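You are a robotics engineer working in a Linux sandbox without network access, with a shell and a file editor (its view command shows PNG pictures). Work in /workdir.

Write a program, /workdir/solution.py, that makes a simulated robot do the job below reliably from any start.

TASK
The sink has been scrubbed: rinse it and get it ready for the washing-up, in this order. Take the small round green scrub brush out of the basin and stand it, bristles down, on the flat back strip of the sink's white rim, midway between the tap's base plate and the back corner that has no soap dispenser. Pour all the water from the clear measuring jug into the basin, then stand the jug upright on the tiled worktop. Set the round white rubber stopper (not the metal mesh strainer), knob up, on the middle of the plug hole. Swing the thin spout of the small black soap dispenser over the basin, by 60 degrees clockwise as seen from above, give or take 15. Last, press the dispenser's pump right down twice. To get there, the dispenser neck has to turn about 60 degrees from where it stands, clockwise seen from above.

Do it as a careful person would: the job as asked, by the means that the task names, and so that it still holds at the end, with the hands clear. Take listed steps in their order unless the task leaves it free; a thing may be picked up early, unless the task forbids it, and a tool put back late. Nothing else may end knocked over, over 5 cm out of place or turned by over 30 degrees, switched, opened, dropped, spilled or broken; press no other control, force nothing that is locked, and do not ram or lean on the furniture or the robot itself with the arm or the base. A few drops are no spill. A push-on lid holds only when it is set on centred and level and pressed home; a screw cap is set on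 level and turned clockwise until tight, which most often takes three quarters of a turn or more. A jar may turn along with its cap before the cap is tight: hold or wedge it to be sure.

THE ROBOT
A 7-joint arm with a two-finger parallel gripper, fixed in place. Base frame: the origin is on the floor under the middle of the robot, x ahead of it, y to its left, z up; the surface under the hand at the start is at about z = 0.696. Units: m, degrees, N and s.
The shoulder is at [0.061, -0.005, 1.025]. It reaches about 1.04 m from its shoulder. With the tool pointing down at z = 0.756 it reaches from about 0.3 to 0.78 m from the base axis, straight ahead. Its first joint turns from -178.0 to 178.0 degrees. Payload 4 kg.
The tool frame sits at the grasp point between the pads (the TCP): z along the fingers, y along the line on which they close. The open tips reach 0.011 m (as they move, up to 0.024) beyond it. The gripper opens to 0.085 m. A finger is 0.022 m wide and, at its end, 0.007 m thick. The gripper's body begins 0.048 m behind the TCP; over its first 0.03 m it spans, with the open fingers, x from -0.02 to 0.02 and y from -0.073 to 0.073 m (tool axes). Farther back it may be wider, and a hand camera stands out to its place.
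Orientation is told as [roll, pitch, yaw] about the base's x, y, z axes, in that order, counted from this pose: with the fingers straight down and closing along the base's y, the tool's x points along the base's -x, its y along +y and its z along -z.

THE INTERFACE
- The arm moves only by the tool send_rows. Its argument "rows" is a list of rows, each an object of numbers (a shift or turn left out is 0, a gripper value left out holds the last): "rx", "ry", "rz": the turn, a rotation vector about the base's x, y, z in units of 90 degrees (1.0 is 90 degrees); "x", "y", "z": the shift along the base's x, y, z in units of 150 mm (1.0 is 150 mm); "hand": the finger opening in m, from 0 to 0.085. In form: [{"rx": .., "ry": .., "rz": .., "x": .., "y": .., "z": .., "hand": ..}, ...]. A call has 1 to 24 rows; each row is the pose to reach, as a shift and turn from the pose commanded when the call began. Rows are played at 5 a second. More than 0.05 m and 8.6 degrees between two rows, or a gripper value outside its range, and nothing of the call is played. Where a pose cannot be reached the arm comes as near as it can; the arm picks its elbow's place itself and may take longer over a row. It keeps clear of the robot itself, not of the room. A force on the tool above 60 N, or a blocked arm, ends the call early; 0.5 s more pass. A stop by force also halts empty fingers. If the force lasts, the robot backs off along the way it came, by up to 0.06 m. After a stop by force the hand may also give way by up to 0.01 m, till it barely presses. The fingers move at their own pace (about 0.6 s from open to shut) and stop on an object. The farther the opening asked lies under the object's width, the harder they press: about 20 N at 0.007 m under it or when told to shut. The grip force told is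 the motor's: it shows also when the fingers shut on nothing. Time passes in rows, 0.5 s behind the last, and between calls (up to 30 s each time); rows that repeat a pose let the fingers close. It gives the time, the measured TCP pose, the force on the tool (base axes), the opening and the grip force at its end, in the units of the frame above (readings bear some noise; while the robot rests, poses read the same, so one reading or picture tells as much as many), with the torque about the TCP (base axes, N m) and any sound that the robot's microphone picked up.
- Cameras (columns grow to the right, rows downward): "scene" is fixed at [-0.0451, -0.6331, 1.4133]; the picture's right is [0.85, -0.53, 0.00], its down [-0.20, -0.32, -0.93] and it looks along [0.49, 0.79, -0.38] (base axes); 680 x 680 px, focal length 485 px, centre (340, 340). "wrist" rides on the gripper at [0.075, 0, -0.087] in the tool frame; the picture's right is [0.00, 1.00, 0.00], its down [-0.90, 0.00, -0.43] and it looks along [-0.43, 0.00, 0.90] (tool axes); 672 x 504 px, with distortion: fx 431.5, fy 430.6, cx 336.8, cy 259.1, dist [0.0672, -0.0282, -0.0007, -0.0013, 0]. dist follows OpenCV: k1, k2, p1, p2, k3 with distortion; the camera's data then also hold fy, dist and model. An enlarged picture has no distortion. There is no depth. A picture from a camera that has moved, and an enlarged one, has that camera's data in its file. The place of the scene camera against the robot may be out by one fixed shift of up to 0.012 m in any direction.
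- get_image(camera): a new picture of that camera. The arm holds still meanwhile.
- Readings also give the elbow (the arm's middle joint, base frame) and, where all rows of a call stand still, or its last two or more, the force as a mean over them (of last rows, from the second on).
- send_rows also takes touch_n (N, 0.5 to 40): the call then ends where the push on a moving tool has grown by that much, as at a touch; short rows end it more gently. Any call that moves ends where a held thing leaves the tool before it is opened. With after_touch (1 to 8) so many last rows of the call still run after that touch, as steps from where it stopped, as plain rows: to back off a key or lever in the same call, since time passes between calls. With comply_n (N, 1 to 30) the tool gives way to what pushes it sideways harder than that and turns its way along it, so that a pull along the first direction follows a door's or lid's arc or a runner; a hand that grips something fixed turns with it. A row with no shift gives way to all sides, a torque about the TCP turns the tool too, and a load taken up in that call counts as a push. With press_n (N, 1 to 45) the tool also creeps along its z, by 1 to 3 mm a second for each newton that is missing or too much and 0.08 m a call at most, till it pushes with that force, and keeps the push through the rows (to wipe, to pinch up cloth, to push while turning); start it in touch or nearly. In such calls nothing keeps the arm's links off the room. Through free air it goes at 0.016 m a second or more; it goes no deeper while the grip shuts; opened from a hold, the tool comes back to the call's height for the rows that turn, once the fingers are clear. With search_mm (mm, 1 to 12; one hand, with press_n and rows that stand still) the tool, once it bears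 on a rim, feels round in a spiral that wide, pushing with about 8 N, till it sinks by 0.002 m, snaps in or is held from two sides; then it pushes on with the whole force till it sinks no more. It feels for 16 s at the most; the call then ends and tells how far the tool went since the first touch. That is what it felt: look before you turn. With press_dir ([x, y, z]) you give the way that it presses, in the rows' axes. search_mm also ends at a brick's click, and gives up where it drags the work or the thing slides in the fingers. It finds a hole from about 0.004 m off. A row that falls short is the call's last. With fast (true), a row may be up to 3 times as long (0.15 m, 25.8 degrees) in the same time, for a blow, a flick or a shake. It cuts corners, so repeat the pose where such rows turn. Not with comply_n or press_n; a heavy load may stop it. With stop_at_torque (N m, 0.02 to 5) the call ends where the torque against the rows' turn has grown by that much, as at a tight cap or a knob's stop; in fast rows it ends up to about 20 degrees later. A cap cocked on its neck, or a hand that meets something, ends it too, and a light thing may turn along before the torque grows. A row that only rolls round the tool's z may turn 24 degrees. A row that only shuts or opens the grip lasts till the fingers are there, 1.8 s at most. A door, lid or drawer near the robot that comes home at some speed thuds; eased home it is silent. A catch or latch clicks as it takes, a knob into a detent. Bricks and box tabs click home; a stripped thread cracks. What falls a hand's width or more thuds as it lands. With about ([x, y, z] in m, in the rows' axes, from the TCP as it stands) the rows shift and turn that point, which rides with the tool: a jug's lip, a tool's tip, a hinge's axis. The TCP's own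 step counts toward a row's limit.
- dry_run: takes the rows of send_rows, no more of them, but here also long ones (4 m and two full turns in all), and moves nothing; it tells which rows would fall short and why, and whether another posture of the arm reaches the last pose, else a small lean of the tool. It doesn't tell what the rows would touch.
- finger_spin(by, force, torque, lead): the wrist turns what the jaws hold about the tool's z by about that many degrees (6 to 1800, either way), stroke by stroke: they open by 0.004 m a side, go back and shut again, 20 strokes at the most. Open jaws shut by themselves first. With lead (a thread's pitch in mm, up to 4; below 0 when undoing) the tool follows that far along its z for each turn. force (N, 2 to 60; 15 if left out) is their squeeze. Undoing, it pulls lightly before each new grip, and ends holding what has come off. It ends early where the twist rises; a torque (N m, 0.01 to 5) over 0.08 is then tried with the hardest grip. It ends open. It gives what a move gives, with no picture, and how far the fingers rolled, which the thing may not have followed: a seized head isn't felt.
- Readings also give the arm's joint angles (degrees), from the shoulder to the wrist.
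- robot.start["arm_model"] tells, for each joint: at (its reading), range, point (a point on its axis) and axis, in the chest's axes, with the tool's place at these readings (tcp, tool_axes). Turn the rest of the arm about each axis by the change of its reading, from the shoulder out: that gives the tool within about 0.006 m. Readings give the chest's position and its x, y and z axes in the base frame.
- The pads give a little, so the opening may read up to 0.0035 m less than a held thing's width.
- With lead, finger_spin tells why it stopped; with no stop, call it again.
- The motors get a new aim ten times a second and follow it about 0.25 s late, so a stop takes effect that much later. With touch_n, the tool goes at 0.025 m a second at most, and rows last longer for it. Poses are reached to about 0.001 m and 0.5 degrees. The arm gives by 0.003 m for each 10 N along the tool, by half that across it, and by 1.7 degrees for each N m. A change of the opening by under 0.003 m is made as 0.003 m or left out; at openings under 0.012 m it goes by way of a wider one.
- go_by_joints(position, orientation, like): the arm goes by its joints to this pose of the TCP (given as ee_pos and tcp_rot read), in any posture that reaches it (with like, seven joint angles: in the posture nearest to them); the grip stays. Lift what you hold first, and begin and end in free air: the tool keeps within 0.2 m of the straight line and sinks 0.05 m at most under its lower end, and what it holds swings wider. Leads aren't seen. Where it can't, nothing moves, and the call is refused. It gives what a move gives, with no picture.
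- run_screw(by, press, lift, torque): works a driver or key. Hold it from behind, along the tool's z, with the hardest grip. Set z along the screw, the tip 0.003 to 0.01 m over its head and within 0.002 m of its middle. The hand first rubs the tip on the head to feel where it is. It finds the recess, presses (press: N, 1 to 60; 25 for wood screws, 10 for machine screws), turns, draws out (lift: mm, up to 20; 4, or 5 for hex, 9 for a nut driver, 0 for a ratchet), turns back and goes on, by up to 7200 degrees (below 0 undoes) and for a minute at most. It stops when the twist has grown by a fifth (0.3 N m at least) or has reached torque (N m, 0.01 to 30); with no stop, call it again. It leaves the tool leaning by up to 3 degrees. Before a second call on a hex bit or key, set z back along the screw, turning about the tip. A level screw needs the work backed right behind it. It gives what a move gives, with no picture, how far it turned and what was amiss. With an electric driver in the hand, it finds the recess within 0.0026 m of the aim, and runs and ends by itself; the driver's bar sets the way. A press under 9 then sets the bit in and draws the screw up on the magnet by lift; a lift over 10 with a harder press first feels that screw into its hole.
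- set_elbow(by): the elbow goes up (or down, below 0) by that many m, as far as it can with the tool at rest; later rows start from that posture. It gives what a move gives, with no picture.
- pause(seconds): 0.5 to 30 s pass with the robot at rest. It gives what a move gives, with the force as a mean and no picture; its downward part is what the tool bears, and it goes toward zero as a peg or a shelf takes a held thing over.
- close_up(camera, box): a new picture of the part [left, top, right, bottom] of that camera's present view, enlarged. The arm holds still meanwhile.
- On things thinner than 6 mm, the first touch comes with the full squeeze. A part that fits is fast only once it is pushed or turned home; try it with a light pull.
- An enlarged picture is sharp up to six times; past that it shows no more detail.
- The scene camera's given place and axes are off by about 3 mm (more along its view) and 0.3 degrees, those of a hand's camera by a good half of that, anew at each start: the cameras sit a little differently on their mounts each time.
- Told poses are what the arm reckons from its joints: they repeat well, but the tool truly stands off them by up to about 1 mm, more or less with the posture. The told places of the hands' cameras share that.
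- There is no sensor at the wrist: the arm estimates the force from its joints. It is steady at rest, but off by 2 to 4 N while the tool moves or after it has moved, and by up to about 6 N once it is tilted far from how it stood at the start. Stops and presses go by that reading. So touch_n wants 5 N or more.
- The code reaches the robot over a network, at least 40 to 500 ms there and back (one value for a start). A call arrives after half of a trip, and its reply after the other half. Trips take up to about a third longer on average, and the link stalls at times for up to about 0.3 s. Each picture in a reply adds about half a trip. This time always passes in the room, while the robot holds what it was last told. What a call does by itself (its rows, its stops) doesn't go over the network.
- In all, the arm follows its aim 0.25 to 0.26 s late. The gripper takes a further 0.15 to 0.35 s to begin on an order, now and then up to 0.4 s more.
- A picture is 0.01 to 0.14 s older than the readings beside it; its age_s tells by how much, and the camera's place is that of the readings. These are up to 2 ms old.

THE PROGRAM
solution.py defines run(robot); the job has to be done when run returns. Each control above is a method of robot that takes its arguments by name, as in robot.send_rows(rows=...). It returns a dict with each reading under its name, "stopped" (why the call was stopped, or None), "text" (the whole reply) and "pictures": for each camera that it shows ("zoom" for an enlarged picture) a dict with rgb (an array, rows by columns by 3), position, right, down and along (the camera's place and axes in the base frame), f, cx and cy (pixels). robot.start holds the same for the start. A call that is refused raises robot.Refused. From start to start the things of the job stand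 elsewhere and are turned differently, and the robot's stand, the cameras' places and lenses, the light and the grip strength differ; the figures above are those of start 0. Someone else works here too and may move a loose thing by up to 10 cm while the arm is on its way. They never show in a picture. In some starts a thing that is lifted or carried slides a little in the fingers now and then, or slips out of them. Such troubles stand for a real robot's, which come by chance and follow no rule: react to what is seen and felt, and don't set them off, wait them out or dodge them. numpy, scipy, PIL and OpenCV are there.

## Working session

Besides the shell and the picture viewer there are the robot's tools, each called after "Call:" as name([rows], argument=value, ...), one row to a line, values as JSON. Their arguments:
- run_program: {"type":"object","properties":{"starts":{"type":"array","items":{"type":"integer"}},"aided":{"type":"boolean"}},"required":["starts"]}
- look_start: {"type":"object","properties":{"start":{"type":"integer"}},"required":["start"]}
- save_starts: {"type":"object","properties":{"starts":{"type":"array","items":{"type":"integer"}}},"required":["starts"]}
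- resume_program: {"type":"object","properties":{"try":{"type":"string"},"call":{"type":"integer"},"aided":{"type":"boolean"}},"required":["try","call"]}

Start 0 reads:
clock: 0.0
ee_pos: [0.3672, 0.078, 1.2085]
tcp_rot: [0.1, 0.1, -0.2]
force: [0.0, 0.0, 0.0]
ft_torque: [0.0, 0.0, 0.0]
finger_gap: 0.0852
grip_force: 0.0
joint angles: [9.0, 1.7, -5.1, 74.9, 0.1, 103.4, 165.7]
elbow: [0.0731, -0.0031, 1.445]
chest position: [-0.0, -0.0, 1.0247]
chest axes: [[1.0, -0.0002, 0.0], [0.0002, 1.0, 0.0], [0.0, 0.0, 1.0]]
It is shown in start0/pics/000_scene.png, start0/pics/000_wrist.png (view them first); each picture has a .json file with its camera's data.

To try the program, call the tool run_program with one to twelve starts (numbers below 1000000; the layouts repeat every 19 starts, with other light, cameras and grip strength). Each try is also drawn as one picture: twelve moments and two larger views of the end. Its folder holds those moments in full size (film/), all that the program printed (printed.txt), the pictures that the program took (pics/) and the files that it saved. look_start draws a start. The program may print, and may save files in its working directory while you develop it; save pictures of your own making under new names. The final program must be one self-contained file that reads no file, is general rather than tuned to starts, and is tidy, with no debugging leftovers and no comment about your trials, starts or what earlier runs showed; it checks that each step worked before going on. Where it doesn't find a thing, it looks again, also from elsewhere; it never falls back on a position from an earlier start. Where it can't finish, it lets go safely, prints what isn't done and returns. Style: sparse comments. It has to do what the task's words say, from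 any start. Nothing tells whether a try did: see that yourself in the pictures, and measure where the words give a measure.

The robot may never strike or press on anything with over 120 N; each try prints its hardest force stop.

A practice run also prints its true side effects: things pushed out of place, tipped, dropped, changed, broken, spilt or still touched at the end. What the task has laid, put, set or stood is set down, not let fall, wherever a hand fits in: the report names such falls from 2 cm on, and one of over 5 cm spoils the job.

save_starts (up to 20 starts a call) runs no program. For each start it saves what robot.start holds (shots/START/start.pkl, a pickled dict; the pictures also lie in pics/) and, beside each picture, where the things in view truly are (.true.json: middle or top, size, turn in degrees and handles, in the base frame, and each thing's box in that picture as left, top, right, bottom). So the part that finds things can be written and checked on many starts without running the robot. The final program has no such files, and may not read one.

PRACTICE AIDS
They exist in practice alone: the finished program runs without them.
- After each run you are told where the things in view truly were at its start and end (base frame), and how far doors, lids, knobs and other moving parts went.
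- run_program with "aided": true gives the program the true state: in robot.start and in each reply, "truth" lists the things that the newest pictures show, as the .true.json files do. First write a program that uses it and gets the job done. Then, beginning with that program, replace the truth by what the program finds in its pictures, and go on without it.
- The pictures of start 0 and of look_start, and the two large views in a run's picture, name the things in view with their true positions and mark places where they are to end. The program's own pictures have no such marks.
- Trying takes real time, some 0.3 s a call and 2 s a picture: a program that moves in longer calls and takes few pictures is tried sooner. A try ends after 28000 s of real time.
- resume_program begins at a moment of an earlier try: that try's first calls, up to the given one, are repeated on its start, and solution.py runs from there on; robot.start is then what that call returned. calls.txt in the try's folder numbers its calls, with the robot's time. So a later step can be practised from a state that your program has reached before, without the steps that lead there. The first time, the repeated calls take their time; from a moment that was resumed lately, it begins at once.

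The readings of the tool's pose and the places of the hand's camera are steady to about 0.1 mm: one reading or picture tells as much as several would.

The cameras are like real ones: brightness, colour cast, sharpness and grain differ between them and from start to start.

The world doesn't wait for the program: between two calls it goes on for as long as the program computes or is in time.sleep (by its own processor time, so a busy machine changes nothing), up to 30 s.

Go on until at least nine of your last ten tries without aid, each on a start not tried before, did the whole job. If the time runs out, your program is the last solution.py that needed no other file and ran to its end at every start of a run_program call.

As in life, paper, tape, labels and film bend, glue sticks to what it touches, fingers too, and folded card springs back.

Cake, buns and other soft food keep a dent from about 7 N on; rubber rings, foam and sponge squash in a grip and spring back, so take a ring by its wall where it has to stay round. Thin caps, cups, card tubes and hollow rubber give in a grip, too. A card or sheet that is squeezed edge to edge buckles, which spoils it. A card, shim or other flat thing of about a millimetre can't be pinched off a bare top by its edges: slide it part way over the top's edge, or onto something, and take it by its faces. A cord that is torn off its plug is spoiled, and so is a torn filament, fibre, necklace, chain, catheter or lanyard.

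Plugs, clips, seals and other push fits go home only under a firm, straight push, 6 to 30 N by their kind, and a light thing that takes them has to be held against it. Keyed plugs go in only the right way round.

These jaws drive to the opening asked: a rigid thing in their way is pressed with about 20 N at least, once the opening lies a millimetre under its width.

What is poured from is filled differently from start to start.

```bash
cd /workdir && ls -laR . | head -50 && cat start0/pics/*.json; nproc; free -g; python3 -c "import cv2, scipy, numpy; print(cv2.__version__, scipy.__version__, numpy.__version__)"; pip list 2>/dev/null
```

```text
.:
total 16
drwxr-xr-x  4 agent agent 4096 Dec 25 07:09 .
drwxr-xr-x 22 root  root  4096 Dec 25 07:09 ..
drwxr-xr-x  2 agent agent 4096 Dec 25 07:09 pics
drwxr-xr-x  3 agent agent 4096 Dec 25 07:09 start0

./pics:
total 8
drwxr-xr-x 2 agent agent 4096 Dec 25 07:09 .
drwxr-xr-x 4 agent agent 4096 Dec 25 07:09 ..

./start0:
total 12
drwxr-xr-x 3 agent agent 4096 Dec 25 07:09 .
drwxr-xr-x 4 agent agent 4096 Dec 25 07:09 ..
drwxr-xr-x 2 agent agent 4096 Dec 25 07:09 pics

./start0/pics:
total 1056
drwxr-xr-x 2 agent agent   4096 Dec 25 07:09 .
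drwxr-xr-x 3 agent agent   4096 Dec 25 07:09 ..
-rw-r--r-- 1 agent agent    194 Jan  1  1970 000_scene.json
-rw-r--r-- 1 agent agent 632162 Jan  1  1970 000_scene.png
-rw-r--r-- 1 agent agent    276 Jan  1  1970 000_wrist.json
-rw-r--r-- 1 agent agent 428582 Jan  1  1970 000_wrist.png
{"position": [-0.0451, -0.6331, 1.4133], "right": [0.8503, -0.5263, 0.0], "down": [-0.2, -0.3231, -0.925], "along": [0.4868, 0.7865, -0.38], "f": 485.2, "cx": 340.0, "cy": 340.0, "age_s": 0.096}{"position": [0.2928, 0.0777, 1.2956], "right": [0.0035, 1.0, 0.0015], "down": [0.9028, -0.0038, 0.4302], "along": [0.4302, -0.0002, -0.9028], "f": 431.5, "cx": 336.8, "cy": 259.1, "fy": 430.6, "dist": [0.0672, -0.0282, -0.0007, -0.0013, 0], "model": "radial", "age_s": 0.049}2
               total        used        free      shared  buff/cache   available
Mem:               3           0           3           0           0           3
Swap:              0           0           0
4.12.0 1.16.1 2.3.5
```

View /workdir/start0/pics/000_scene.png

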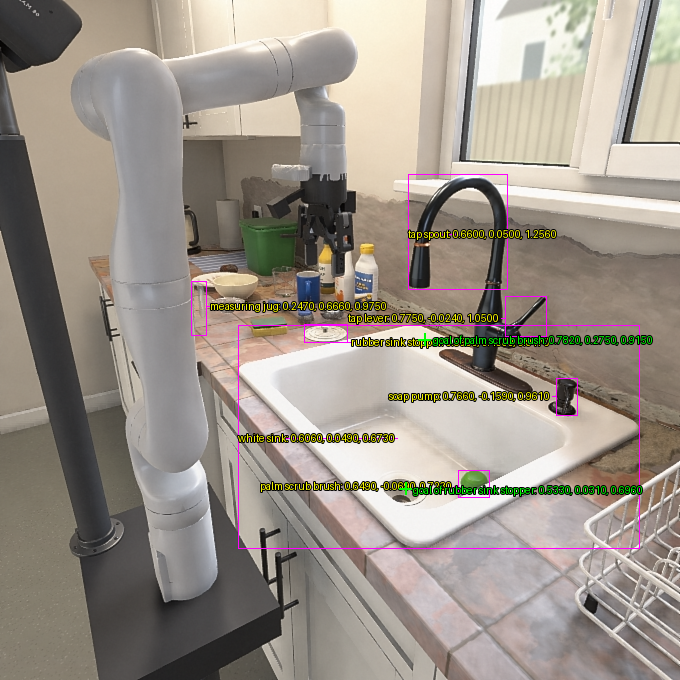

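View /workdir/start0/pics/000_wrist.png

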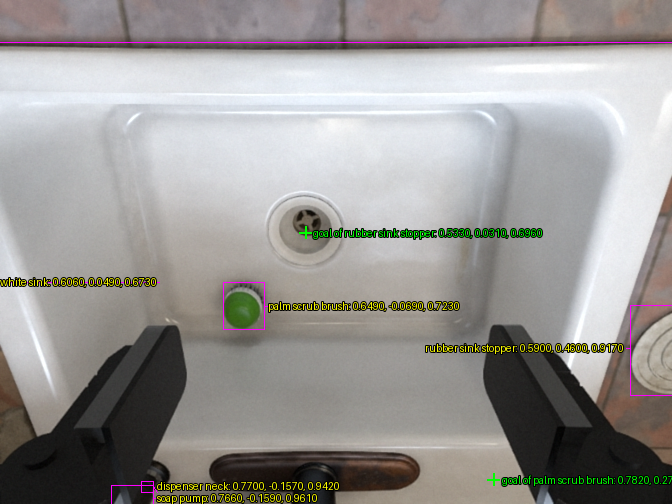

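Call:
save_starts(starts=[0,1,2,3,4,5,6,7,8,9,10,11,12,13,14,15,16,17,18])

```text
shots/0: start.pkl, pics/000_scene.true.json, pics/000_wrist.true.json
shots/1: start.pkl, pics/000_scene.true.json, pics/000_wrist.true.json
shots/2: start.pkl, pics/000_scene.true.json, pics/000_wrist.true.json
shots/3: start.pkl, pics/000_scene.true.json, pics/000_wrist.true.json
shots/4: start.pkl, pics/000_scene.true.json, pics/000_wrist.true.json
shots/5: start.pkl, pics/000_scene.true.json, pics/000_wrist.true.json
shots/6: start.pkl, pics/000_scene.true.json, pics/000_wrist.true.json
shots/7: start.pkl, pics/000_scene.true.json, pics/000_wrist.true.json
shots/8: start.pkl, pics/000_scene.true.json, pics/000_wrist.true.json
shots/9: start.pkl, pics/000_scene.true.json, pics/000_wrist.true.json
shots/10: start.pkl, pics/000_scene.true.json, pics/000_wrist.true.json
shots/11: start.pkl, pics/000_scene.true.json, pics/000_wrist.true.json
shots/12: start.pkl, pics/000_scene.true.json, pics/000_wrist.true.json
shots/13: start.pkl, pics/000_scene.true.json, pics/000_wrist.true.json
shots/14: start.pkl, pics/000_scene.true.json, pics/000_wrist.true.json
shots/15: start.pkl, pics/000_scene.true.json, pics/000_wrist.true.json
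shots/16: start.pkl, pics/000_scene.true.json, pics/000_wrist.true.json
shots/17: start.pkl, pics/000_scene.true.json, pics/000_wrist.true.json
shots/18: start.pkl, pics/000_scene.true.json, pics/000_wrist.true.json
```

```bash
cd /workdir && ls -R shots/0 && cat shots/0/pics/000_scene.true.json && echo && cat shots/0/pics/000_wrist.true.json && python3 -c "
import pickle
d=pickle.load(open('shots/0/start.pkl','rb'))
for k,v in d.items():
    if k=='pictures':
        for c,p in v.items():
            print(c,{a:(b if a!='rgb' else b.shape) for a,b in p.items()})
    else: print(k,repr(v))
"
```

```text
shots/0:
pics
start.pkl

shots/0/pics:
000_scene.json
000_scene.png
000_scene.true.json
000_wrist.json
000_wrist.png
000_wrist.true.json
{"time_s": 0.0, "things": [{"name": "palm scrub brush", "centre": [0.649, -0.069, 0.723], "size": [0.065, 0.058, 0.054], "yaw": 2.0, "tilt": 0, "foot_top_z": [0.696, 0.75], "box": [458, 470, 489, 497]}, {"name": "sink ledge", "top": [0.782, 0.275, 0.915], "size": [0.14, 0.084], "yaw": -90.0}, {"name": "measuring jug", "centre": [0.247, 0.666, 0.975], "size": [0.173, 0.12, 0.145], "yaw": 21.0, "tilt": 0, "foot_top_z": [0.903, 1.048], "handles": [[0.322, 0.696, 0.983]], "box": [191, 281, 206, 335]}, {"name": "white sink", "centre": [0.606, 0.049, 0.673], "size": [0.653, 0.629, 0.484], "yaw": -90.0, "tilt": 0, "foot_top_z": [0.431, 0.915], "box": [238, 325, 639, 548]}, {"name": "rubber sink stopper", "centre": [0.59, 0.46, 0.917], "size": [0.12, 0.12, 0.028], "yaw": -90.0, "tilt": 0, "foot_top_z": [0.903, 0.931], "handles": [[0.59, 0.46, 0.927]], "box": [304, 324, 347, 342]}, {"name": "plug hole", "top": [0.533, 0.031, 0.696], "size": [0.024, 0.024], "yaw": -90.0}, {"name": "dispenser neck", "centre": [0.77, -0.157, 0.942], "moves": "turns",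 "axis": [0.0, 0.0, 1.0], "pivot": [0.77, -0.157, 0.915], "now": 60.0, "shut_open": [0.0, 60.0]}, {"name": "soap pump", "centre": [0.766, -0.159, 0.961], "handles": [[0.77, -0.157, 0.979]], "moves": "slides", "axis": [0.0, 0.0, -1.0], "now": -0.0, "shut_open": [0.0, 0.013], "box": [556, 378, 577, 415]}, {"name": "tap spout", "centre": [0.66, 0.05, 1.256], "handles": [[0.561, 0.05, 1.207]], "moves": "turns", "axis": [0.0, 0.0, 1.0], "pivot": [0.771, 0.05, 1.135], "now": 0.0, "shut_open": [0.0, 55.0], "box": [408, 174, 507, 289]}, {"name": "tap lever", "centre": [0.775, -0.024, 1.05], "handles": [[0.814, -0.034, 1.089]], "moves": "turns", "axis": [0.83, 0.0, -0.56], "pivot": [0.769, -0.016, 1.026], "now": 0.0, "shut_open": [0.0, 28.0], "box": [505, 296, 546, 336]}]}
{"time_s": 0.0, "things": [{"name": "palm scrub brush", "centre": [0.649, -0.069, 0.723], "size": [0.065, 0.058, 0.054], "yaw": 2.0, "tilt": 0, "foot_top_z": [0.696, 0.75], "box": [223, 282, 264, 329]}, {"name": "sink ledge", "top": [0.782, 0.275, 0.915], "size": [0.14, 0.084], "yaw": -90.0}, {"name": "measuring jug", "centre": [0.247, 0.666, 0.975], "size": [0.173, 0.12, 0.145], "yaw": 21.0, "tilt": 0, "foot_top_z": [0.903, 1.048], "handles": [[0.322, 0.696, 0.983]]}, {"name": "white sink", "centre": [0.606, 0.049, 0.673], "size": [0.653, 0.629, 0.484], "yaw": -90.0, "tilt": 0, "foot_top_z": [0.431, 0.915], "box": [-17, 42, 688, 520]}, {"name": "rubber sink stopper", "centre": [0.59, 0.46, 0.917], "size": [0.12, 0.12, 0.028], "yaw": -90.0, "tilt": 0, "foot_top_z": [0.903, 0.931], "handles": [[0.59, 0.46, 0.927]], "box": [630, 305, 687, 395]}, {"name": "plug hole", "top": [0.533, 0.031, 0.696], "size": [0.024, 0.024], "yaw": -90.0}, {"name": "dispenser neck", "centre": [0.77, -0.157, 0.942], "moves": "turns", "axis":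 [0.0, 0.0, 1.0], "pivot": [0.77, -0.157, 0.915], "now": 60.0, "shut_open": [0.0, 60.0], "box": [141, 481, 153, 492]}, {"name": "soap pump", "centre": [0.766, -0.159, 0.961], "handles": [[0.77, -0.157, 0.979]], "moves": "slides", "axis": [0.0, 0.0, -1.0], "now": -0.0, "shut_open": [0.0, 0.013], "box": [111, 485, 153, 522]}, {"name": "tap spout", "centre": [0.66, 0.05, 1.256], "handles": [[0.561, 0.05, 1.207]], "moves": "turns", "axis": [0.0, 0.0, 1.0], "pivot": [0.771, 0.05, 1.135], "now": 0.0, "shut_open": [0.0, 55.0]}, {"name": "tap lever", "centre": [0.775, -0.024, 1.05], "handles": [[0.814, -0.034, 1.089]], "moves": "turns", "axis": [0.83, 0.0, -0.56], "pivot": [0.769, -0.016, 1.026], "now": 0.0, "shut_open": [0.0, 28.0]}]}stopped None
text 'clock: 0.0\nee_pos: [0.3672, 0.078, 1.2085]\ntcp_rot: [0.1, 0.1, -0.2]\nforce: [0.0, 0.0, 0.0]\nft_torque: [0.0, 0.0, 0.0]\nfinger_gap: 0.0852\ngrip_force: 0.0\njoint angles: [9.0, 1.7, -5.1, 74.9, 0.1, 103.4, 165.7]\nelbow: [0.0731, -0.0031, 1.445]\nchest position: [-0.0, -0.0, 1.0247]\nchest axes: [[1.0, -0.0002, 0.0], [0.0002, 1.0, 0.0], [0.0, 0.0, 1.0]]'
clock 0.0
ee_pos [0.3672, 0.078, 1.2085]
tcp_rot [0.1, 0.1, -0.2]
force [0.0, 0.0, 0.0]
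ft_torque [0.0, 0.0, 0.0]
finger_gap 0.0852
grip_force 0.0
joint angles [9.0, 1.7, -5.1, 74.9, 0.1, 103.4, 165.7]
elbow [0.0731, -0.0031, 1.445]
chest position [-0.0, -0.0, 1.0247]
chest axes [[1.0, -0.0002, 0.0], [0.0002, 1.0, 0.0], [0.0, 0.0, 1.0]]
scene {'position': array([-0.0451, -0.6331,  1.4133]), 'right': array([ 0.8503, -0.5263,  0.    ]), 'down': array([-0.2   , -0.3231, -0.925 ]), 'along': array([ 0.4868,  0.7865, -0.38  ]), 'f': 485.2, 'cx': 340.0, 'cy': 340.0, 'age_s': 0.096, 'rgb': (680, 680, 3)}
wrist {'position': array([0.2928, 0.0777, 1.2956]), 'right': array([0.0035, 1.    , 0.0015]), 'down': array([ 0.9028, -0.0038,  0.4302]), 'along': array([ 4.302e-01, -2.000e-04, -9.028e-01]), 'f': 431.5, 'cx': 336.8, 'cy': 259.1, 'fy': 430.6, 'dist': array([ 0.0672, -0.0282, -0.0007, -0.0013,  0.    ]), 'model': 'radial', 'age_s': 0.049, 'rgb': (504, 672, 3)}
arm_model {'at': [9.04, 1.73, -5.13, 74.91, 0.08, 103.42, 165.67], 'range': [[-175.0, 175.0], [-126.0, 126.0], [-175.0, 175.0], [2.0, 145.0], [-175.0, 175.0], [-117.0, 117.0], [-175.0, 175.0]], 'point': [[0.06, 0.0, -0.1284], [0.0608, -0.0053, 0.0], [0.0681, -0.0106, 0.2103], [0.0729, -0.0034, 0.4206], [0.2679, 0.0523, 0.4688], [0.3678, 0.0776, 0.4933], [0.3676, 0.078, 0.3258]], 'axis': [[0.0, 0.0, 1.0], [-0.1572, 0.9876, 0.0], [-0.0299, -0.0048, -0.9995], [-0.2448, 0.9696, 0.0027], [-0.9434, -0.2376, -0.2312], [-0.2445, 0.9696, 0.0014], [0.0013, -0.0011, 1.0]], 'slides': [False, False, False, False, False, False, False], 'tcp': [0.3674, 0.0781, 0.1838], 'tool_axes': [[-1.0, 0.003, 0.0013], [0.003, 1.0, 0.0011], [-0.0013, 0.0011, -1.0]]}
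```

```bash
cd /workdir && python3 -c "
import pickle,json
import numpy as np
for s in range(19):
    d=pickle.load(open(f'shots/{s}/start.pkl','rb'))
    t={x['name']:x for x in json.load(open(f'shots/{s}/pics/000_scene.true.json'))['things']}
    t.update({x['name']:x for x in json.load(open(f'shots/{s}/pics/000_wrist.true.json'))['things']})
    print('==',s,d['ee_pos'],d['tcp_rot'],d['joint angles'],d['chest position'],d['arm_model']['point'][1],'cam',d['pictures']['scene']['position'],d['pictures']['scene']['along'],d['pictures']['scene']['f'],d['pictures']['wrist']['f'])
    for n,x in t.items():
        print('   ',n,{k:v for k,v in x.items() if k not in('name','box','moves','tilt','axis') or (k=='tilt' and v!=0)})
" > all.txt; grep == all.txt; for n in "palm" "measuring" "white sink" "rubber" "plug hole" "ledge" "neck" "soap pump" "tap spout" "tap lever"; do grep "$n" all.txt; done; grep -v -E "==|palm|measuring|white sink|rubber|plug hole|ledge|neck|soap pump|tap spout|tap lever" all.txt
```

```text
== 0 [0.3672, 0.078, 1.2085] [0.1, 0.1, -0.2] [9.0, 1.7, -5.1, 74.9, 0.1, 103.4, 165.7] [-0.0, -0.0, 1.0247] [0.0608, -0.0053, 0.0] cam [-0.0451 -0.6331  1.4133] [ 0.4868  0.7865 -0.38  ] 485.2 431.5
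== 1 [0.3548, 0.1225, 1.2501] [-0.1, 0.0, 0.0] [3.0, 4.6, -22.2, 64.3, 2.0, 111.5, 155.5] [-0.0001, 0.0001, 1.0248] [0.0603, -0.0054, 0.0] cam [ 0.2163 -0.0501  2.0078] [ 0.267   0.3171 -0.91  ] 427.6 431.5
== 2 [0.3308, -0.1793, 1.2366] [-0.1, 0.0, 0.1] [-3.4, 3.2, 33.5, 68.4, -1.8, 108.8, -143.6] [0.0002, 0.0001, 1.0248] [0.0597, -0.0054, 0.0] cam [0.197  0.3742 2.0091] [ 0.3164 -0.1302 -0.9397] 464.9 431.5
== 3 [0.3892, 0.2282, 1.2094] [0.0, -0.1, -0.1] [28.0, 13.8, -9.7, 60.7, 2.4, 105.6, 143.2] [0.0001, 0.0001, 1.0248] [0.0625, -0.0047, 0.0] cam [-0.1537 -0.6281  1.4199] [ 0.604   0.7071 -0.3677] 559.6 431.5
== 4 [0.4095, 0.2089, 1.209] [-0.1, -0.1, -0.1] [18.5, 15.5, -18.7, 59.2, 5.2, 106.0, 144.7] [-0.0002, -0.0002, 1.0248] [0.0617, -0.0051, 0.0] cam [0.3054 0.0983 2.078 ] [ 0.1862  0.0592 -0.9807] 477.0 431.5
== 5 [0.2485, 0.2828, 1.2373] [0.0, 0.0, 0.1] [55.6, 5.9, -0.6, 64.9, 0.0, 109.2, 123.9] [-0.0, -0.0002, 1.0249] [0.0644, -0.003, 0.0] cam [0.4488 0.5256 2.0162] [-0.0584 -0.3628 -0.93  ] 551.7 431.5
== 6 [0.38, 0.2581, 1.2088] [0.0, 0.0, 0.0] [37.8, 15.1, -1.3, 58.8, 0.3, 106.2, 141.0] [0.0, -0.0001, 1.0248] [0.0633, -0.0042, 0.0] cam [0.3407 0.2009 2.068 ] [ 0.1048 -0.0165 -0.9944] 523.9 431.5
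== 7 [0.2442, 0.2862, 1.2088] [0.0, 0.0, -0.1] [56.8, 4.8, -0.3, 71.6, 0.1, 103.7, 122.9] [0.0002, 0.0001, 1.0249] [0.0645, -0.0029, 0.0] cam [0.0864 0.1676 2.0389] [ 0.3263 -0.0078 -0.9452] 557.3 431.5
== 8 [0.3629, 0.1002, 1.209] [0.0, 0.0, 0.0] [17.9, 1.8, -0.2, 74.8, 0.0, 103.4, 161.9] [0.0001, 0.0, 1.0247] [0.0617, -0.0051, 0.0] cam [0.2742 0.269  2.0622] [ 0.154  -0.0511 -0.9868] 458.3 431.5
== 9 [0.374, 0.0392, 1.2353] [0.0, 0.0, 0.0] [124.2, -28.6, 68.2, 70.5, 30.0, 117.5, 136.2] [0.0002, 0.0001, 1.0249] [0.0644, 0.003, 0.0] cam [0.1847 0.2623 2.09  ] [ 0.2327  0.0234 -0.9723] 467.0 431.5
== 10 [0.3169, 0.3333, 1.2091] [0.0, 0.0, 0.0] [52.7, 16.5, 0.8, 56.8, -0.3, 106.7, 128.0] [0.0, -0.0001, 1.0248] [0.0643, -0.0033, 0.0] cam [0.5448 0.6134 1.9789] [-0.1348 -0.4003 -0.9064] 509.8 431.5
== 11 [0.3293, -0.1821, 1.2091] [0.0, 0.0, 0.0] [-13.0, 2.2, 22.9, 74.4, -0.9, 103.6, -144.4] [-0.0, 0.0001, 1.0247] [0.0588, -0.0052, 0.0] cam [ 0.42   -0.0836  2.0811] [ 0.0226 -0.1503 -0.9884] 426.4 431.5
== 12 [0.3576, 0.1171, 1.2091] [0.0, 0.0, 0.0] [20.6, 1.9, -0.7, 74.6, 0.0, 103.5, 158.7] [0.0, 0.0, 1.0248] [0.0619, -0.005, 0.0] cam [-0.0512  1.0369  1.4166] [ 0.5469 -0.7557 -0.3603] 688.9 431.5
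== 13 [0.3708, -0.0639, 1.2088] [0.0, 0.0, 0.0] [5.0, 1.1, 17.5, 75.5, -0.4, 103.4, -167.6] [0.0, 0.0, 1.0248] [0.0605, -0.0054, 0.0] cam [-0.0826 -0.6322  1.3798] [ 0.5634  0.7528 -0.3404] 486.6 431.5
== 14 [0.3502, -0.1381, 1.2088] [0.0, 0.0, 0.0] [-10.4, 1.7, 16.1, 74.9, -0.5, 103.4, -153.6] [-0.0001, 0.0, 1.0248] [0.059, -0.0053, 0.0] cam [0.2271 0.0051 2.0644] [ 0.2371  0.2345 -0.9428] 415.0 431.5
== 15 [0.2009, 0.3178, 1.2088] [-0.1, 0.0, -0.1] [68.5, 5.7, 3.0, 70.5, -0.3, 103.8, 114.4] [0.0001, 0.0, 1.0248] [0.065, -0.002, 0.0] cam [0.0588 1.0864 1.4428] [ 0.3128 -0.8736 -0.3729] 638.9 431.5
== 16 [0.2197, 0.3055, 1.2089] [0.0, 0.0, 0.0] [63.4, 5.3, 1.5, 70.9, -0.1, 103.8, 118.0] [-0.0001, 0.0001, 1.0246] [0.0648, -0.0024, 0.0] cam [0.0553 0.2164 1.9913] [ 0.399   0.0205 -0.9167] 518.9 431.5
== 17 [0.3579, -0.116, 1.2092] [0.0, 0.0, 0.0] [-4.6, 1.5, 17.7, 75.1, -0.5, 103.5, -157.8] [0.0001, -0.0001, 1.0248] [0.0596, -0.0054, 0.0] cam [0.2026 0.075  2.0934] [ 0.1403 -0.2721 -0.952 ] 476.2 431.5
== 18 [0.2492, 0.2819, 1.2091] [0.0, 0.0, 0.0] [56.6, 4.6, 0.7, 71.7, 0.0, 103.7, 124.1] [-0.0001, -0.0003, 1.0248] [0.0645, -0.003, 0.0] cam [0.182  0.3829 2.0288] [ 0.2708 -0.1131 -0.956 ] 474.3 431.5
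    palm scrub brush {'centre': [0.649, -0.069, 0.723], 'size': [0.065, 0.058, 0.054], 'yaw': 2.0, 'foot_top_z': [0.696, 0.75]}
    palm scrub brush {'centre': [0.658, -0.018, 0.723], 'size': [0.065, 0.058, 0.054], 'yaw': 150.0, 'tilt': 1, 'foot_top_z': [0.696, 0.751]}
    palm scrub brush {'centre': [0.707, -0.106, 0.723], 'size': [0.065, 0.058, 0.054], 'yaw': 141.0, 'foot_top_z': [0.696, 0.75]}
    palm scrub brush {'centre': [0.64, -0.16, 0.723], 'size': [0.065, 0.058, 0.054], 'yaw': 22.0, 'foot_top_z': [0.696, 0.75]}
    palm scrub brush {'centre': [0.705, -0.111, 0.723], 'size': [0.065, 0.058, 0.054], 'yaw': 76.0, 'foot_top_z': [0.696, 0.75]}
    palm scrub brush {'centre': [0.661, -0.16, 0.724], 'size': [0.065, 0.058, 0.054], 'yaw': 135.0, 'tilt': 2, 'foot_top_z': [0.696, 0.752]}
    palm scrub brush {'centre': [0.65, -0.117, 0.723], 'size': [0.065, 0.058, 0.054], 'yaw': -48.0, 'foot_top_z': [0.696, 0.75]}
    palm scrub brush {'centre': [0.642, -0.157, 0.723], 'size': [0.065, 0.058, 0.054], 'yaw': 82.0, 'foot_top_z': [0.696, 0.75]}
    palm scrub brush {'centre': [0.653, -0.046, 0.723], 'size': [0.065, 0.058, 0.054], 'yaw': -86.0, 'foot_top_z': [0.696, 0.75]}
    palm scrub brush {'centre': [0.654, -0.051, 0.723], 'size': [0.065, 0.058, 0.054], 'yaw': 168.0, 'foot_top_z': [0.696, 0.75]}
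    palm scrub brush {'centre': [0.657, -0.078, 0.723], 'size': [0.065, 0.058, 0.054], 'yaw': -82.0, 'foot_top_z': [0.696, 0.75]}
    palm scrub brush {'centre': [0.31, -0.604, 0.723], 'size': [0.065, 0.058, 0.054], 'yaw': -1.0, 'foot_top_z': [0.696, 0.75]}
    palm scrub brush {'centre': [0.707, -0.008, 0.723], 'size': [0.065, 0.058, 0.054], 'yaw': -42.0, 'foot_top_z': [0.696, 0.75]}
    palm scrub brush {'centre': [0.71, -0.142, 0.724], 'size': [0.065, 0.058, 0.054], 'yaw': -170.0, 'tilt': 2, 'foot_top_z': [0.696, 0.752]}
    palm scrub brush {'centre': [0.66, -0.098, 0.724], 'size': [0.065, 0.058, 0.054], 'yaw': 31.0, 'tilt': 1, 'foot_top_z': [0.696, 0.752]}
    palm scrub brush {'centre': [0.659, -0.11, 0.724], 'size': [0.065, 0.058, 0.054], 'yaw': 10.0, 'tilt': 1, 'foot_top_z': [0.696, 0.751]}
    palm scrub brush {'centre': [0.656, -0.008, 0.723], 'size': [0.065, 0.058, 0.054], 'yaw': 163.0, 'foot_top_z': [0.696, 0.75]}
    palm scrub brush {'centre': [0.268, -0.636, 0.723], 'size': [0.065, 0.058, 0.054], 'yaw': -107.0, 'foot_top_z': [0.696, 0.75]}
    palm scrub brush {'centre': [0.657, -0.028, 0.723], 'size': [0.065, 0.058, 0.054], 'yaw': -82.0, 'foot_top_z': [0.696, 0.75]}
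    measuring jug {'centre': [0.247, 0.666, 0.975], 'size': [0.173, 0.12, 0.145], 'yaw': 21.0, 'foot_top_z': [0.903, 1.048], 'handles': [[0.322, 0.696, 0.983]]}
    measuring jug {'centre': [0.257, 0.714, 0.975], 'size': [0.173, 0.12, 0.145], 'yaw': -109.0, 'foot_top_z': [0.903, 1.048], 'handles': [[0.231, 0.638, 0.983]]}
    measuring jug {'centre': [0.312, 0.536, 0.975], 'size': [0.173, 0.12, 0.145], 'yaw': 94.0, 'foot_top_z': [0.903, 1.048], 'handles': [[0.306, 0.616, 0.983]]}
    measuring jug {'centre': [0.242, 0.51, 0.975], 'size': [0.173, 0.12, 0.145], 'yaw': 41.0, 'foot_top_z': [0.903, 1.048], 'handles': [[0.302, 0.563, 0.983]]}
    measuring jug {'centre': [0.298, 0.577, 0.975], 'size': [0.173, 0.12, 0.145], 'yaw': 11.0, 'foot_top_z': [0.903, 1.048], 'handles': [[0.377, 0.593, 0.983]]}
    measuring jug {'centre': [0.286, 0.526, 0.975], 'size': [0.173, 0.12, 0.145], 'yaw': 28.0, 'foot_top_z': [0.903, 1.048], 'handles': [[0.357, 0.564, 0.983]]}
    measuring jug {'centre': [0.276, 0.611, 0.975], 'size': [0.173, 0.12, 0.145], 'yaw': 160.0, 'foot_top_z': [0.903, 1.048], 'handles': [[0.201, 0.638, 0.983]]}
    measuring jug {'centre': [0.224, 0.556, 0.975], 'size': [0.173, 0.12, 0.145], 'yaw': 174.0, 'foot_top_z': [0.903, 1.048], 'handles': [[0.144, 0.565, 0.983]]}
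    measuring jug {'centre': [0.251, 0.655, 0.975], 'size': [0.173, 0.12, 0.145], 'yaw': 12.0, 'foot_top_z': [0.903, 1.048], 'handles': [[0.33, 0.672, 0.983]]}
    measuring jug {'centre': [0.223, 0.76, 0.975], 'size': [0.173, 0.12, 0.145], 'yaw': -106.0, 'foot_top_z': [0.903, 1.048], 'handles': [[0.2, 0.683, 0.983]]}
    measuring jug {'centre': [0.275, 0.568, 0.975], 'size': [0.173, 0.12, 0.145], 'yaw': -151.0, 'foot_top_z': [0.903, 1.048], 'handles': [[0.205, 0.528, 0.983]]}
    measuring jug {'centre': [0.526, 0.146, 0.975], 'size': [0.173, 0.12, 0.145], 'yaw': -8.0, 'foot_top_z': [0.903, 1.048], 'handles': [[0.605, 0.135, 0.983]]}
    measuring jug {'centre': [0.304, 0.597, 0.975], 'size': [0.173, 0.12, 0.145], 'yaw': -2.0, 'foot_top_z': [0.903, 1.048], 'handles': [[0.384, 0.595, 0.983]]}
    measuring jug {'centre': [0.313, 0.599, 0.975], 'size': [0.173, 0.12, 0.145], 'yaw': -112.0, 'foot_top_z': [0.903, 1.048], 'handles': [[0.283, 0.525, 0.983]]}
    measuring jug {'centre': [0.245, 0.717, 0.975], 'size': [0.173, 0.12, 0.145], 'yaw': -116.0, 'foot_top_z': [0.903, 1.048], 'handles': [[0.209, 0.645, 0.983]]}
    measuring jug {'centre': [0.247, 0.548, 0.975], 'size': [0.173, 0.12, 0.145], 'yaw': -10.0, 'foot_top_z': [0.903, 1.048], 'handles': [[0.327, 0.534, 0.983]]}
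    measuring jug {'centre': [0.267, 0.625, 0.975], 'size': [0.173, 0.12, 0.145], 'yaw': -83.0, 'foot_top_z': [0.903, 1.048], 'handles': [[0.277, 0.546, 0.983]]}
    measuring jug {'centre': [0.527, 0.19, 0.975], 'size': [0.173, 0.12, 0.145], 'yaw': -134.0, 'foot_top_z': [0.903, 1.048], 'handles': [[0.471, 0.133, 0.983]]}
    measuring jug {'centre': [0.287, 0.682, 0.975], 'size': [0.173, 0.12, 0.145], 'yaw': -165.0, 'foot_top_z': [0.903, 1.048], 'handles': [[0.209, 0.662, 0.983]]}
    white sink {'centre': [0.606, 0.049, 0.673], 'size': [0.653, 0.629, 0.484], 'yaw': -90.0, 'foot_top_z': [0.431, 0.915]}
    white sink {'centre': [0.606, 0.099, 0.673], 'size': [0.653, 0.629, 0.484], 'yaw': -90.0, 'foot_top_z': [0.431, 0.915]}
    white sink {'centre': [0.656, 0.049, 0.673], 'size': [0.653, 0.629, 0.484], 'yaw': -90.0, 'foot_top_z': [0.431, 0.915]}
    white sink {'centre': [0.605, -0.001, 0.673], 'size': [0.653, 0.629, 0.484], 'yaw': -90.0, 'foot_top_z': [0.431, 0.915]}
    white sink {'centre': [0.655, -0.001, 0.673], 'size': [0.653, 0.629, 0.484], 'yaw': -90.0, 'foot_top_z': [0.431, 0.915]}
    white sink {'centre': [0.605, -0.001, 0.673], 'size': [0.653, 0.629, 0.484], 'yaw': -90.0, 'foot_top_z': [0.431, 0.915]}
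    white sink {'centre': [0.605, 0.049, 0.673], 'size': [0.653, 0.629, 0.484], 'yaw': -90.0, 'foot_top_z': [0.431, 0.915]}
    white sink {'centre': [0.605, -0.001, 0.673], 'size': [0.653, 0.629, 0.484], 'yaw': -90.0, 'foot_top_z': [0.431, 0.915]}
    white sink {'centre': [0.606, 0.099, 0.673], 'size': [0.653, 0.629, 0.484], 'yaw': -90.0, 'foot_top_z': [0.431, 0.915]}
    white sink {'centre': [0.606, 0.099, 0.673], 'size': [0.653, 0.629, 0.484], 'yaw': -90.0, 'foot_top_z': [0.431, 0.915]}
    white sink {'centre': [0.606, 0.049, 0.673], 'size': [0.653, 0.629, 0.484], 'yaw': -90.0, 'foot_top_z': [0.431, 0.915]}
    white sink {'centre': [0.392, -0.464, 0.673], 'size': [0.653, 0.629, 0.484], 'yaw': -135.0, 'foot_top_z': [0.431, 0.915]}
    white sink {'centre': [0.656, 0.099, 0.673], 'size': [0.653, 0.629, 0.484], 'yaw': -90.0, 'foot_top_z': [0.431, 0.915]}
    white sink {'centre': [0.655, -0.001, 0.673], 'size': [0.653, 0.629, 0.484], 'yaw': -90.0, 'foot_top_z': [0.431, 0.915]}
    white sink {'centre': [0.606, 0.049, 0.673], 'size': [0.653, 0.629, 0.484], 'yaw': -90.0, 'foot_top_z': [0.431, 0.915]}
    white sink {'centre': [0.606, 0.049, 0.673], 'size': [0.653, 0.629, 0.484], 'yaw': -90.0, 'foot_top_z': [0.431, 0.915]}
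    white sink {'centre': [0.606, 0.099, 0.673], 'size': [0.653, 0.629, 0.484], 'yaw': -90.0, 'foot_top_z': [0.431, 0.915]}
    white sink {'centre': [0.321, -0.535, 0.673], 'size': [0.653, 0.629, 0.484], 'yaw': -135.0, 'foot_top_z': [0.431, 0.915]}
    white sink {'centre': [0.605, 0.099, 0.673], 'size': [0.653, 0.629, 0.484], 'yaw': -90.0, 'foot_top_z': [0.431, 0.915]}
    rubber sink stopper {'centre': [0.59, 0.46, 0.917], 'size': [0.12, 0.12, 0.028], 'yaw': -90.0, 'foot_top_z': [0.903, 0.931], 'handles': [[0.59, 0.46, 0.927]]}
    rubber sink stopper {'centre': [0.59, 0.51, 0.917], 'size': [0.12, 0.12, 0.028], 'yaw': -90.0, 'foot_top_z': [0.903, 0.931], 'handles': [[0.59, 0.51, 0.927]]}
    rubber sink stopper {'centre': [0.64, 0.46, 0.917], 'size': [0.12, 0.12, 0.028], 'yaw': -90.0, 'foot_top_z': [0.903, 0.931], 'handles': [[0.64, 0.46, 0.927]]}
    rubber sink stopper {'centre': [0.59, 0.41, 0.917], 'size': [0.12, 0.12, 0.028], 'yaw': -90.0, 'foot_top_z': [0.903, 0.931], 'handles': [[0.59, 0.41, 0.927]]}
    rubber sink stopper {'centre': [0.64, 0.41, 0.917], 'size': [0.12, 0.12, 0.028], 'yaw': -90.0, 'foot_top_z': [0.903, 0.931], 'handles': [[0.64, 0.41, 0.927]]}
    rubber sink stopper {'centre': [0.59, 0.41, 0.917], 'size': [0.12, 0.12, 0.028], 'yaw': -90.0, 'foot_top_z': [0.903, 0.931], 'handles': [[0.59, 0.41, 0.927]]}
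    rubber sink stopper {'centre': [0.59, 0.46, 0.917], 'size': [0.12, 0.12, 0.028], 'yaw': -90.0, 'foot_top_z': [0.903, 0.931], 'handles': [[0.59, 0.46, 0.927]]}
    rubber sink stopper {'centre': [0.59, 0.41, 0.917], 'size': [0.12, 0.12, 0.028], 'yaw': -90.0, 'foot_top_z': [0.903, 0.931], 'handles': [[0.59, 0.41, 0.927]]}
    rubber sink stopper {'centre': [0.59, 0.51, 0.917], 'size': [0.12, 0.12, 0.028], 'yaw': -90.0, 'foot_top_z': [0.903, 0.931], 'handles': [[0.59, 0.51, 0.927]]}
    rubber sink stopper {'centre': [0.59, 0.51, 0.917], 'size': [0.12, 0.12, 0.028], 'yaw': -90.0, 'foot_top_z': [0.903, 0.931], 'handles': [[0.59, 0.51, 0.927]]}
    rubber sink stopper {'centre': [0.59, 0.46, 0.917], 'size': [0.12, 0.12, 0.028], 'yaw': -90.0, 'foot_top_z': [0.903, 0.931], 'handles': [[0.59, 0.46, 0.927]]}
    rubber sink stopper {'centre': [0.672, -0.163, 0.917], 'size': [0.12, 0.12, 0.028], 'yaw': -135.0, 'foot_top_z': [0.903, 0.931], 'handles': [[0.672, -0.163, 0.927]]}
    rubber sink stopper {'centre': [0.64, 0.51, 0.917], 'size': [0.12, 0.12, 0.028], 'yaw': -90.0, 'foot_top_z': [0.903, 0.931], 'handles': [[0.64, 0.51, 0.927]]}
    rubber sink stopper {'centre': [0.64, 0.41, 0.917], 'size': [0.12, 0.12, 0.028], 'yaw': -90.0, 'foot_top_z': [0.903, 0.931], 'handles': [[0.64, 0.41, 0.927]]}
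    rubber sink stopper {'centre': [0.59, 0.46, 0.917], 'size': [0.12, 0.12, 0.028], 'yaw': -90.0, 'foot_top_z': [0.903, 0.931], 'handles': [[0.59, 0.46, 0.927]]}
    rubber sink stopper {'centre': [0.59, 0.46, 0.917], 'size': [0.12, 0.12, 0.028], 'yaw': -90.0, 'foot_top_z': [0.903, 0.931], 'handles': [[0.59, 0.46, 0.927]]}
    rubber sink stopper {'centre': [0.59, 0.51, 0.917], 'size': [0.12, 0.12, 0.028], 'yaw': -90.0, 'foot_top_z': [0.903, 0.931], 'handles': [[0.59, 0.51, 0.927]]}
    rubber sink stopper {'centre': [0.601, -0.233, 0.917], 'size': [0.12, 0.12, 0.028], 'yaw': -135.0, 'foot_top_z': [0.903, 0.931], 'handles': [[0.601, -0.233, 0.927]]}
    rubber sink stopper {'centre': [0.59, 0.51, 0.917], 'size': [0.12, 0.12, 0.028], 'yaw': -90.0, 'foot_top_z': [0.903, 0.931], 'handles': [[0.59, 0.51, 0.927]]}
    plug hole {'top': [0.533, 0.031, 0.696], 'size': [0.024, 0.024], 'yaw': -90.0}
    plug hole {'top': [0.533, 0.081, 0.696], 'size': [0.024, 0.024], 'yaw': -90.0}
    plug hole {'top': [0.583, 0.031, 0.696], 'size': [0.024, 0.024], 'yaw': -90.0}
    plug hole {'top': [0.533, -0.019, 0.696], 'size': [0.024, 0.024], 'yaw': -90.0}
    plug hole {'top': [0.583, -0.019, 0.696], 'size': [0.024, 0.024], 'yaw': -90.0}
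    plug hole {'top': [0.533, -0.019, 0.696], 'size': [0.024, 0.024], 'yaw': -90.0}
    plug hole {'top': [0.533, 0.031, 0.696], 'size': [0.024, 0.024], 'yaw': -90.0}
    plug hole {'top': [0.533, -0.019, 0.696], 'size': [0.024, 0.024], 'yaw': -90.0}
    plug hole {'top': [0.533, 0.081, 0.696], 'size': [0.024, 0.024], 'yaw': -90.0}
    plug hole {'top': [0.533, 0.081, 0.696], 'size': [0.024, 0.024], 'yaw': -90.0}
    plug hole {'top': [0.533, 0.031, 0.696], 'size': [0.024, 0.024], 'yaw': -90.0}
    plug hole {'top': [0.328, -0.426, 0.696], 'size': [0.024, 0.024], 'yaw': -135.0}
    plug hole {'top': [0.583, 0.081, 0.696], 'size': [0.024, 0.024], 'yaw': -90.0}
    plug hole {'top': [0.583, -0.019, 0.696], 'size': [0.024, 0.024], 'yaw': -90.0}
    plug hole {'top': [0.533, 0.031, 0.696], 'size': [0.024, 0.024], 'yaw': -90.0}
    plug hole {'top': [0.533, 0.031, 0.696], 'size': [0.024, 0.024], 'yaw': -90.0}
    plug hole {'top': [0.533, 0.081, 0.696], 'size': [0.024, 0.024], 'yaw': -90.0}
    plug hole {'top': [0.257, -0.496, 0.696], 'size': [0.024, 0.024], 'yaw': -135.0}
    plug hole {'top': [0.533, 0.081, 0.696], 'size': [0.024, 0.024], 'yaw': -90.0}
    sink ledge {'top': [0.782, 0.275, 0.915], 'size': [0.14, 0.084], 'yaw': -90.0}
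    sink ledge {'top': [0.782, 0.325, 0.915], 'size': [0.14, 0.084], 'yaw': -90.0}
    sink ledge {'top': [0.832, 0.275, 0.915], 'size': [0.14, 0.084], 'yaw': -90.0}
    sink ledge {'top': [0.782, 0.225, 0.915], 'size': [0.14, 0.084], 'yaw': -90.0}
    sink ledge {'top': [0.832, 0.225, 0.915], 'size': [0.14, 0.084], 'yaw': -90.0}
    sink ledge {'top': [0.782, 0.225, 0.915], 'size': [0.14, 0.084], 'yaw': -90.0}
    sink ledge {'top': [0.782, 0.275, 0.915], 'size': [0.14, 0.084], 'yaw': -90.0}
    sink ledge {'top': [0.782, 0.225, 0.915], 'size': [0.14, 0.084], 'yaw': -90.0}
    sink ledge {'top': [0.782, 0.325, 0.915], 'size': [0.14, 0.084], 'yaw': -90.0}
    sink ledge {'top': [0.782, 0.325, 0.915], 'size': [0.14, 0.084], 'yaw': -90.0}
    sink ledge {'top': [0.782, 0.275, 0.915], 'size': [0.14, 0.084], 'yaw': -90.0}
    sink ledge {'top': [0.677, -0.429, 0.915], 'size': [0.14, 0.084], 'yaw': -135.0}
    sink ledge {'top': [0.832, 0.325, 0.915], 'size': [0.14, 0.084], 'yaw': -90.0}
    sink ledge {'top': [0.832, 0.225, 0.915], 'size': [0.14, 0.084], 'yaw': -90.0}
    sink ledge {'top': [0.782, 0.275, 0.915], 'size': [0.14, 0.084], 'yaw': -90.0}
    sink ledge {'top': [0.782, 0.275, 0.915], 'size': [0.14, 0.084], 'yaw': -90.0}
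    sink ledge {'top': [0.782, 0.325, 0.915], 'size': [0.14, 0.084], 'yaw': -90.0}
    sink ledge {'top': [0.606, -0.5, 0.915], 'size': [0.14, 0.084], 'yaw': -135.0}
    sink ledge {'top': [0.782, 0.325, 0.915], 'size': [0.14, 0.084], 'yaw': -90.0}
    dispenser neck {'centre': [0.77, -0.157, 0.942], 'pivot': [0.77, -0.157, 0.915], 'now': 60.0, 'shut_open': [0.0, 60.0]}
    dispenser neck {'centre': [0.77, -0.107, 0.942], 'pivot': [0.77, -0.107, 0.915], 'now': 60.0, 'shut_open': [0.0, 60.0]}
    dispenser neck {'centre': [0.82, -0.157, 0.942], 'pivot': [0.82, -0.157, 0.915], 'now': 60.0, 'shut_open': [0.0, 60.0]}
    dispenser neck {'centre': [0.77, -0.207, 0.942], 'pivot': [0.77, -0.207, 0.915], 'now': 60.0, 'shut_open': [0.0, 60.0]}
    dispenser neck {'centre': [0.77, -0.107, 0.942], 'pivot': [0.77, -0.107, 0.915], 'now': 60.0, 'shut_open': [0.0, 60.0]}
    dispenser neck {'centre': [0.77, -0.107, 0.942], 'pivot': [0.77, -0.107, 0.915], 'now': 60.0, 'shut_open': [0.0, 60.0]}
    dispenser neck {'centre': [0.82, -0.107, 0.942], 'pivot': [0.82, -0.107, 0.915], 'now': 60.0, 'shut_open': [0.0, 60.0]}
    dispenser neck {'centre': [0.82, -0.207, 0.942], 'pivot': [0.82, -0.207, 0.915], 'now': 60.0, 'shut_open': [0.0, 60.0]}
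    dispenser neck {'centre': [0.77, -0.157, 0.942], 'pivot': [0.77, -0.157, 0.915], 'now': 60.0, 'shut_open': [0.0, 60.0]}
    soap pump {'centre': [0.766, -0.159, 0.961], 'handles': [[0.77, -0.157, 0.979]], 'now': -0.0, 'shut_open': [0.0, 0.013]}
    soap pump {'centre': [0.766, -0.109, 0.961], 'handles': [[0.77, -0.107, 0.979]], 'now': -0.0, 'shut_open': [0.0, 0.013]}
    soap pump {'centre': [0.816, -0.159, 0.961], 'handles': [[0.82, -0.157, 0.979]], 'now': -0.0, 'shut_open': [0.0, 0.013]}
    soap pump {'centre': [0.766, -0.209, 0.961], 'handles': [[0.77, -0.207, 0.979]], 'now': -0.0, 'shut_open': [0.0, 0.013]}
    soap pump {'centre': [0.816, -0.209, 0.961], 'handles': [[0.82, -0.207, 0.979]], 'now': -0.0, 'shut_open': [0.0, 0.013]}
    soap pump {'centre': [0.766, -0.209, 0.961], 'handles': [[0.77, -0.207, 0.979]], 'now': -0.0, 'shut_open': [0.0, 0.013]}
    soap pump {'centre': [0.766, -0.159, 0.961], 'handles': [[0.77, -0.157, 0.979]], 'now': -0.0, 'shut_open': [0.0, 0.013]}
    soap pump {'centre': [0.766, -0.209, 0.961], 'handles': [[0.77, -0.207, 0.979]], 'now': -0.0, 'shut_open': [0.0, 0.013]}
    soap pump {'centre': [0.766, -0.109, 0.961], 'handles': [[0.77, -0.107, 0.979]], 'now': -0.0, 'shut_open': [0.0, 0.013]}
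    soap pump {'centre': [0.766, -0.109, 0.961], 'handles': [[0.77, -0.107, 0.979]], 'now': -0.0, 'shut_open': [0.0, 0.013]}
    soap pump {'centre': [0.766, -0.159, 0.961], 'handles': [[0.77, -0.157, 0.979]], 'now': -0.0, 'shut_open': [0.0, 0.013]}
    soap pump {'centre': [0.359, -0.725, 0.961], 'handles': [[0.363, -0.726, 0.979]], 'now': -0.0, 'shut_open': [0.0, 0.013]}
    soap pump {'centre': [0.816, -0.109, 0.961], 'handles': [[0.82, -0.107, 0.979]], 'now': -0.0, 'shut_open': [0.0, 0.013]}
    soap pump {'centre': [0.816, -0.209, 0.961], 'handles': [[0.82, -0.207, 0.979]], 'now': -0.0, 'shut_open': [0.0, 0.013]}
    soap pump {'centre': [0.766, -0.159, 0.961], 'handles': [[0.77, -0.157, 0.979]], 'now': -0.0, 'shut_open': [0.0, 0.013]}
    soap pump {'centre': [0.766, -0.159, 0.961], 'handles': [[0.77, -0.157, 0.979]], 'now': -0.0, 'shut_open': [0.0, 0.013]}
    soap pump {'centre': [0.766, -0.109, 0.961], 'handles': [[0.77, -0.107, 0.979]], 'now': -0.0, 'shut_open': [0.0, 0.013]}
    soap pump {'centre': [0.288, -0.796, 0.961], 'handles': [[0.292, -0.797, 0.979]], 'now': -0.0, 'shut_open': [0.0, 0.013]}
    soap pump {'centre': [0.766, -0.109, 0.961], 'handles': [[0.77, -0.107, 0.979]], 'now': -0.0, 'shut_open': [0.0, 0.013]}
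    tap spout {'centre': [0.66, 0.05, 1.256], 'handles': [[0.561, 0.05, 1.207]], 'pivot': [0.771, 0.05, 1.135], 'now': 0.0, 'shut_open': [0.0, 55.0]}
    tap spout {'centre': [0.66, 0.1, 1.256], 'handles': [[0.561, 0.1, 1.207]], 'pivot': [0.771, 0.1, 1.135], 'now': 0.0, 'shut_open': [0.0, 55.0]}
    tap spout {'centre': [0.71, 0.05, 1.256], 'handles': [[0.611, 0.05, 1.207]], 'pivot': [0.821, 0.05, 1.135], 'now': 0.0, 'shut_open': [0.0, 55.0]}
    tap spout {'centre': [0.66, 0.0, 1.256], 'handles': [[0.56, 0.0, 1.207]], 'pivot': [0.77, 0.0, 1.135], 'now': 0.0, 'shut_open': [0.0, 55.0]}
    tap spout {'centre': [0.71, 0.0, 1.256], 'handles': [[0.61, 0.0, 1.207]], 'pivot': [0.82, 0.0, 1.135], 'now': 0.0, 'shut_open': [0.0, 55.0]}
    tap spout {'centre': [0.66, 0.05, 1.256], 'handles': [[0.56, 0.05, 1.207]], 'pivot': [0.77, 0.05, 1.135], 'now': 0.0, 'shut_open': [0.0, 55.0]}
    tap spout {'centre': [0.66, 0.1, 1.256], 'handles': [[0.561, 0.1, 1.207]], 'pivot': [0.771, 0.1, 1.135], 'now': 0.0, 'shut_open': [0.0, 55.0]}
    tap spout {'centre': [0.66, 0.1, 1.256], 'handles': [[0.561, 0.1, 1.207]], 'pivot': [0.771, 0.1, 1.135], 'now': 0.0, 'shut_open': [0.0, 55.0]}
    tap spout {'centre': [0.66, 0.05, 1.256], 'handles': [[0.561, 0.05, 1.207]], 'pivot': [0.771, 0.05, 1.135], 'now': 0.0, 'shut_open': [0.0, 55.0]}
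    tap spout {'centre': [0.432, -0.502, 1.256], 'handles': [[0.361, -0.432, 1.207]], 'pivot': [0.51, -0.58, 1.135], 'now': 0.0, 'shut_open': [0.0, 55.0]}
    tap spout {'centre': [0.71, 0.1, 1.256], 'handles': [[0.611, 0.1, 1.207]], 'pivot': [0.821, 0.1, 1.135], 'now': 0.0, 'shut_open': [0.0, 55.0]}
    tap spout {'centre': [0.71, 0.0, 1.256], 'handles': [[0.61, 0.0, 1.207]], 'pivot': [0.82, 0.0, 1.135], 'now': 0.0, 'shut_open': [0.0, 55.0]}
    tap spout {'centre': [0.66, 0.05, 1.256], 'handles': [[0.561, 0.05, 1.207]], 'pivot': [0.771, 0.05, 1.135], 'now': 0.0, 'shut_open': [0.0, 55.0]}
    tap lever {'centre': [0.775, -0.024, 1.05], 'handles': [[0.814, -0.034, 1.089]], 'pivot': [0.769, -0.016, 1.026], 'now': 0.0, 'shut_open': [0.0, 28.0]}
    tap lever {'centre': [0.775, 0.026, 1.05], 'handles': [[0.814, 0.016, 1.089]], 'pivot': [0.77, 0.034, 1.026], 'now': 0.0, 'shut_open': [0.0, 28.0]}
    tap lever {'centre': [0.775, 0.026, 1.05], 'handles': [[0.814, 0.016, 1.089]], 'pivot': [0.77, 0.034, 1.026], 'now': 0.0, 'shut_open': [0.0, 28.0]}
    tiled worktop {'top': [0.52, 1.22, 0.903], 'size': [1.38, 0.73], 'yaw': -90.0}
    sponge {'centre': [0.465, 0.51, 0.919], 'corners': [[0.516, 0.527, 0.906], [0.43, 0.55, 0.906], [0.414, 0.493, 0.906], [0.501, 0.469, 0.932]], 'top_z': 0.935}
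    sponge {'centre': [0.515, 0.51, 0.919], 'corners': [[0.566, 0.527, 0.906], [0.48, 0.55, 0.906], [0.464, 0.493, 0.906], [0.551, 0.469, 0.932]], 'top_z': 0.935}
    sponge {'centre': [0.465, 0.51, 0.919], 'corners': [[0.516, 0.527, 0.906], [0.43, 0.55, 0.906], [0.414, 0.493, 0.906], [0.501, 0.469, 0.932]], 'top_z': 0.935}
    sponge {'centre': [0.465, 0.56, 0.919], 'corners': [[0.516, 0.577, 0.906], [0.429, 0.601, 0.906], [0.414, 0.543, 0.906], [0.501, 0.519, 0.932]], 'top_z': 0.935}
    sponge {'centre': [0.465, 0.51, 0.919], 'corners': [[0.516, 0.527, 0.906], [0.43, 0.55, 0.906], [0.414, 0.493, 0.906], [0.501, 0.469, 0.932]], 'top_z': 0.935}
    sponge {'centre': [0.465, 0.56, 0.919], 'corners': [[0.516, 0.577, 0.906], [0.43, 0.6, 0.906], [0.414, 0.543, 0.906], [0.501, 0.519, 0.932]], 'top_z': 0.935}
    tiled worktop {'top': [1.124, 0.389, 0.903], 'size': [1.38, 0.73], 'yaw': -135.0}
    tiled worktop {'top': [0.52, 1.17, 0.903], 'size': [1.38, 0.73], 'yaw': -90.0}
    sponge {'centre': [0.583, -0.074, 0.919], 'corners': [[0.632, -0.098, 0.906], [0.587, -0.02, 0.906], [0.535, -0.05, 0.906], [0.58, -0.128, 0.932]], 'top_z': 0.935}
```

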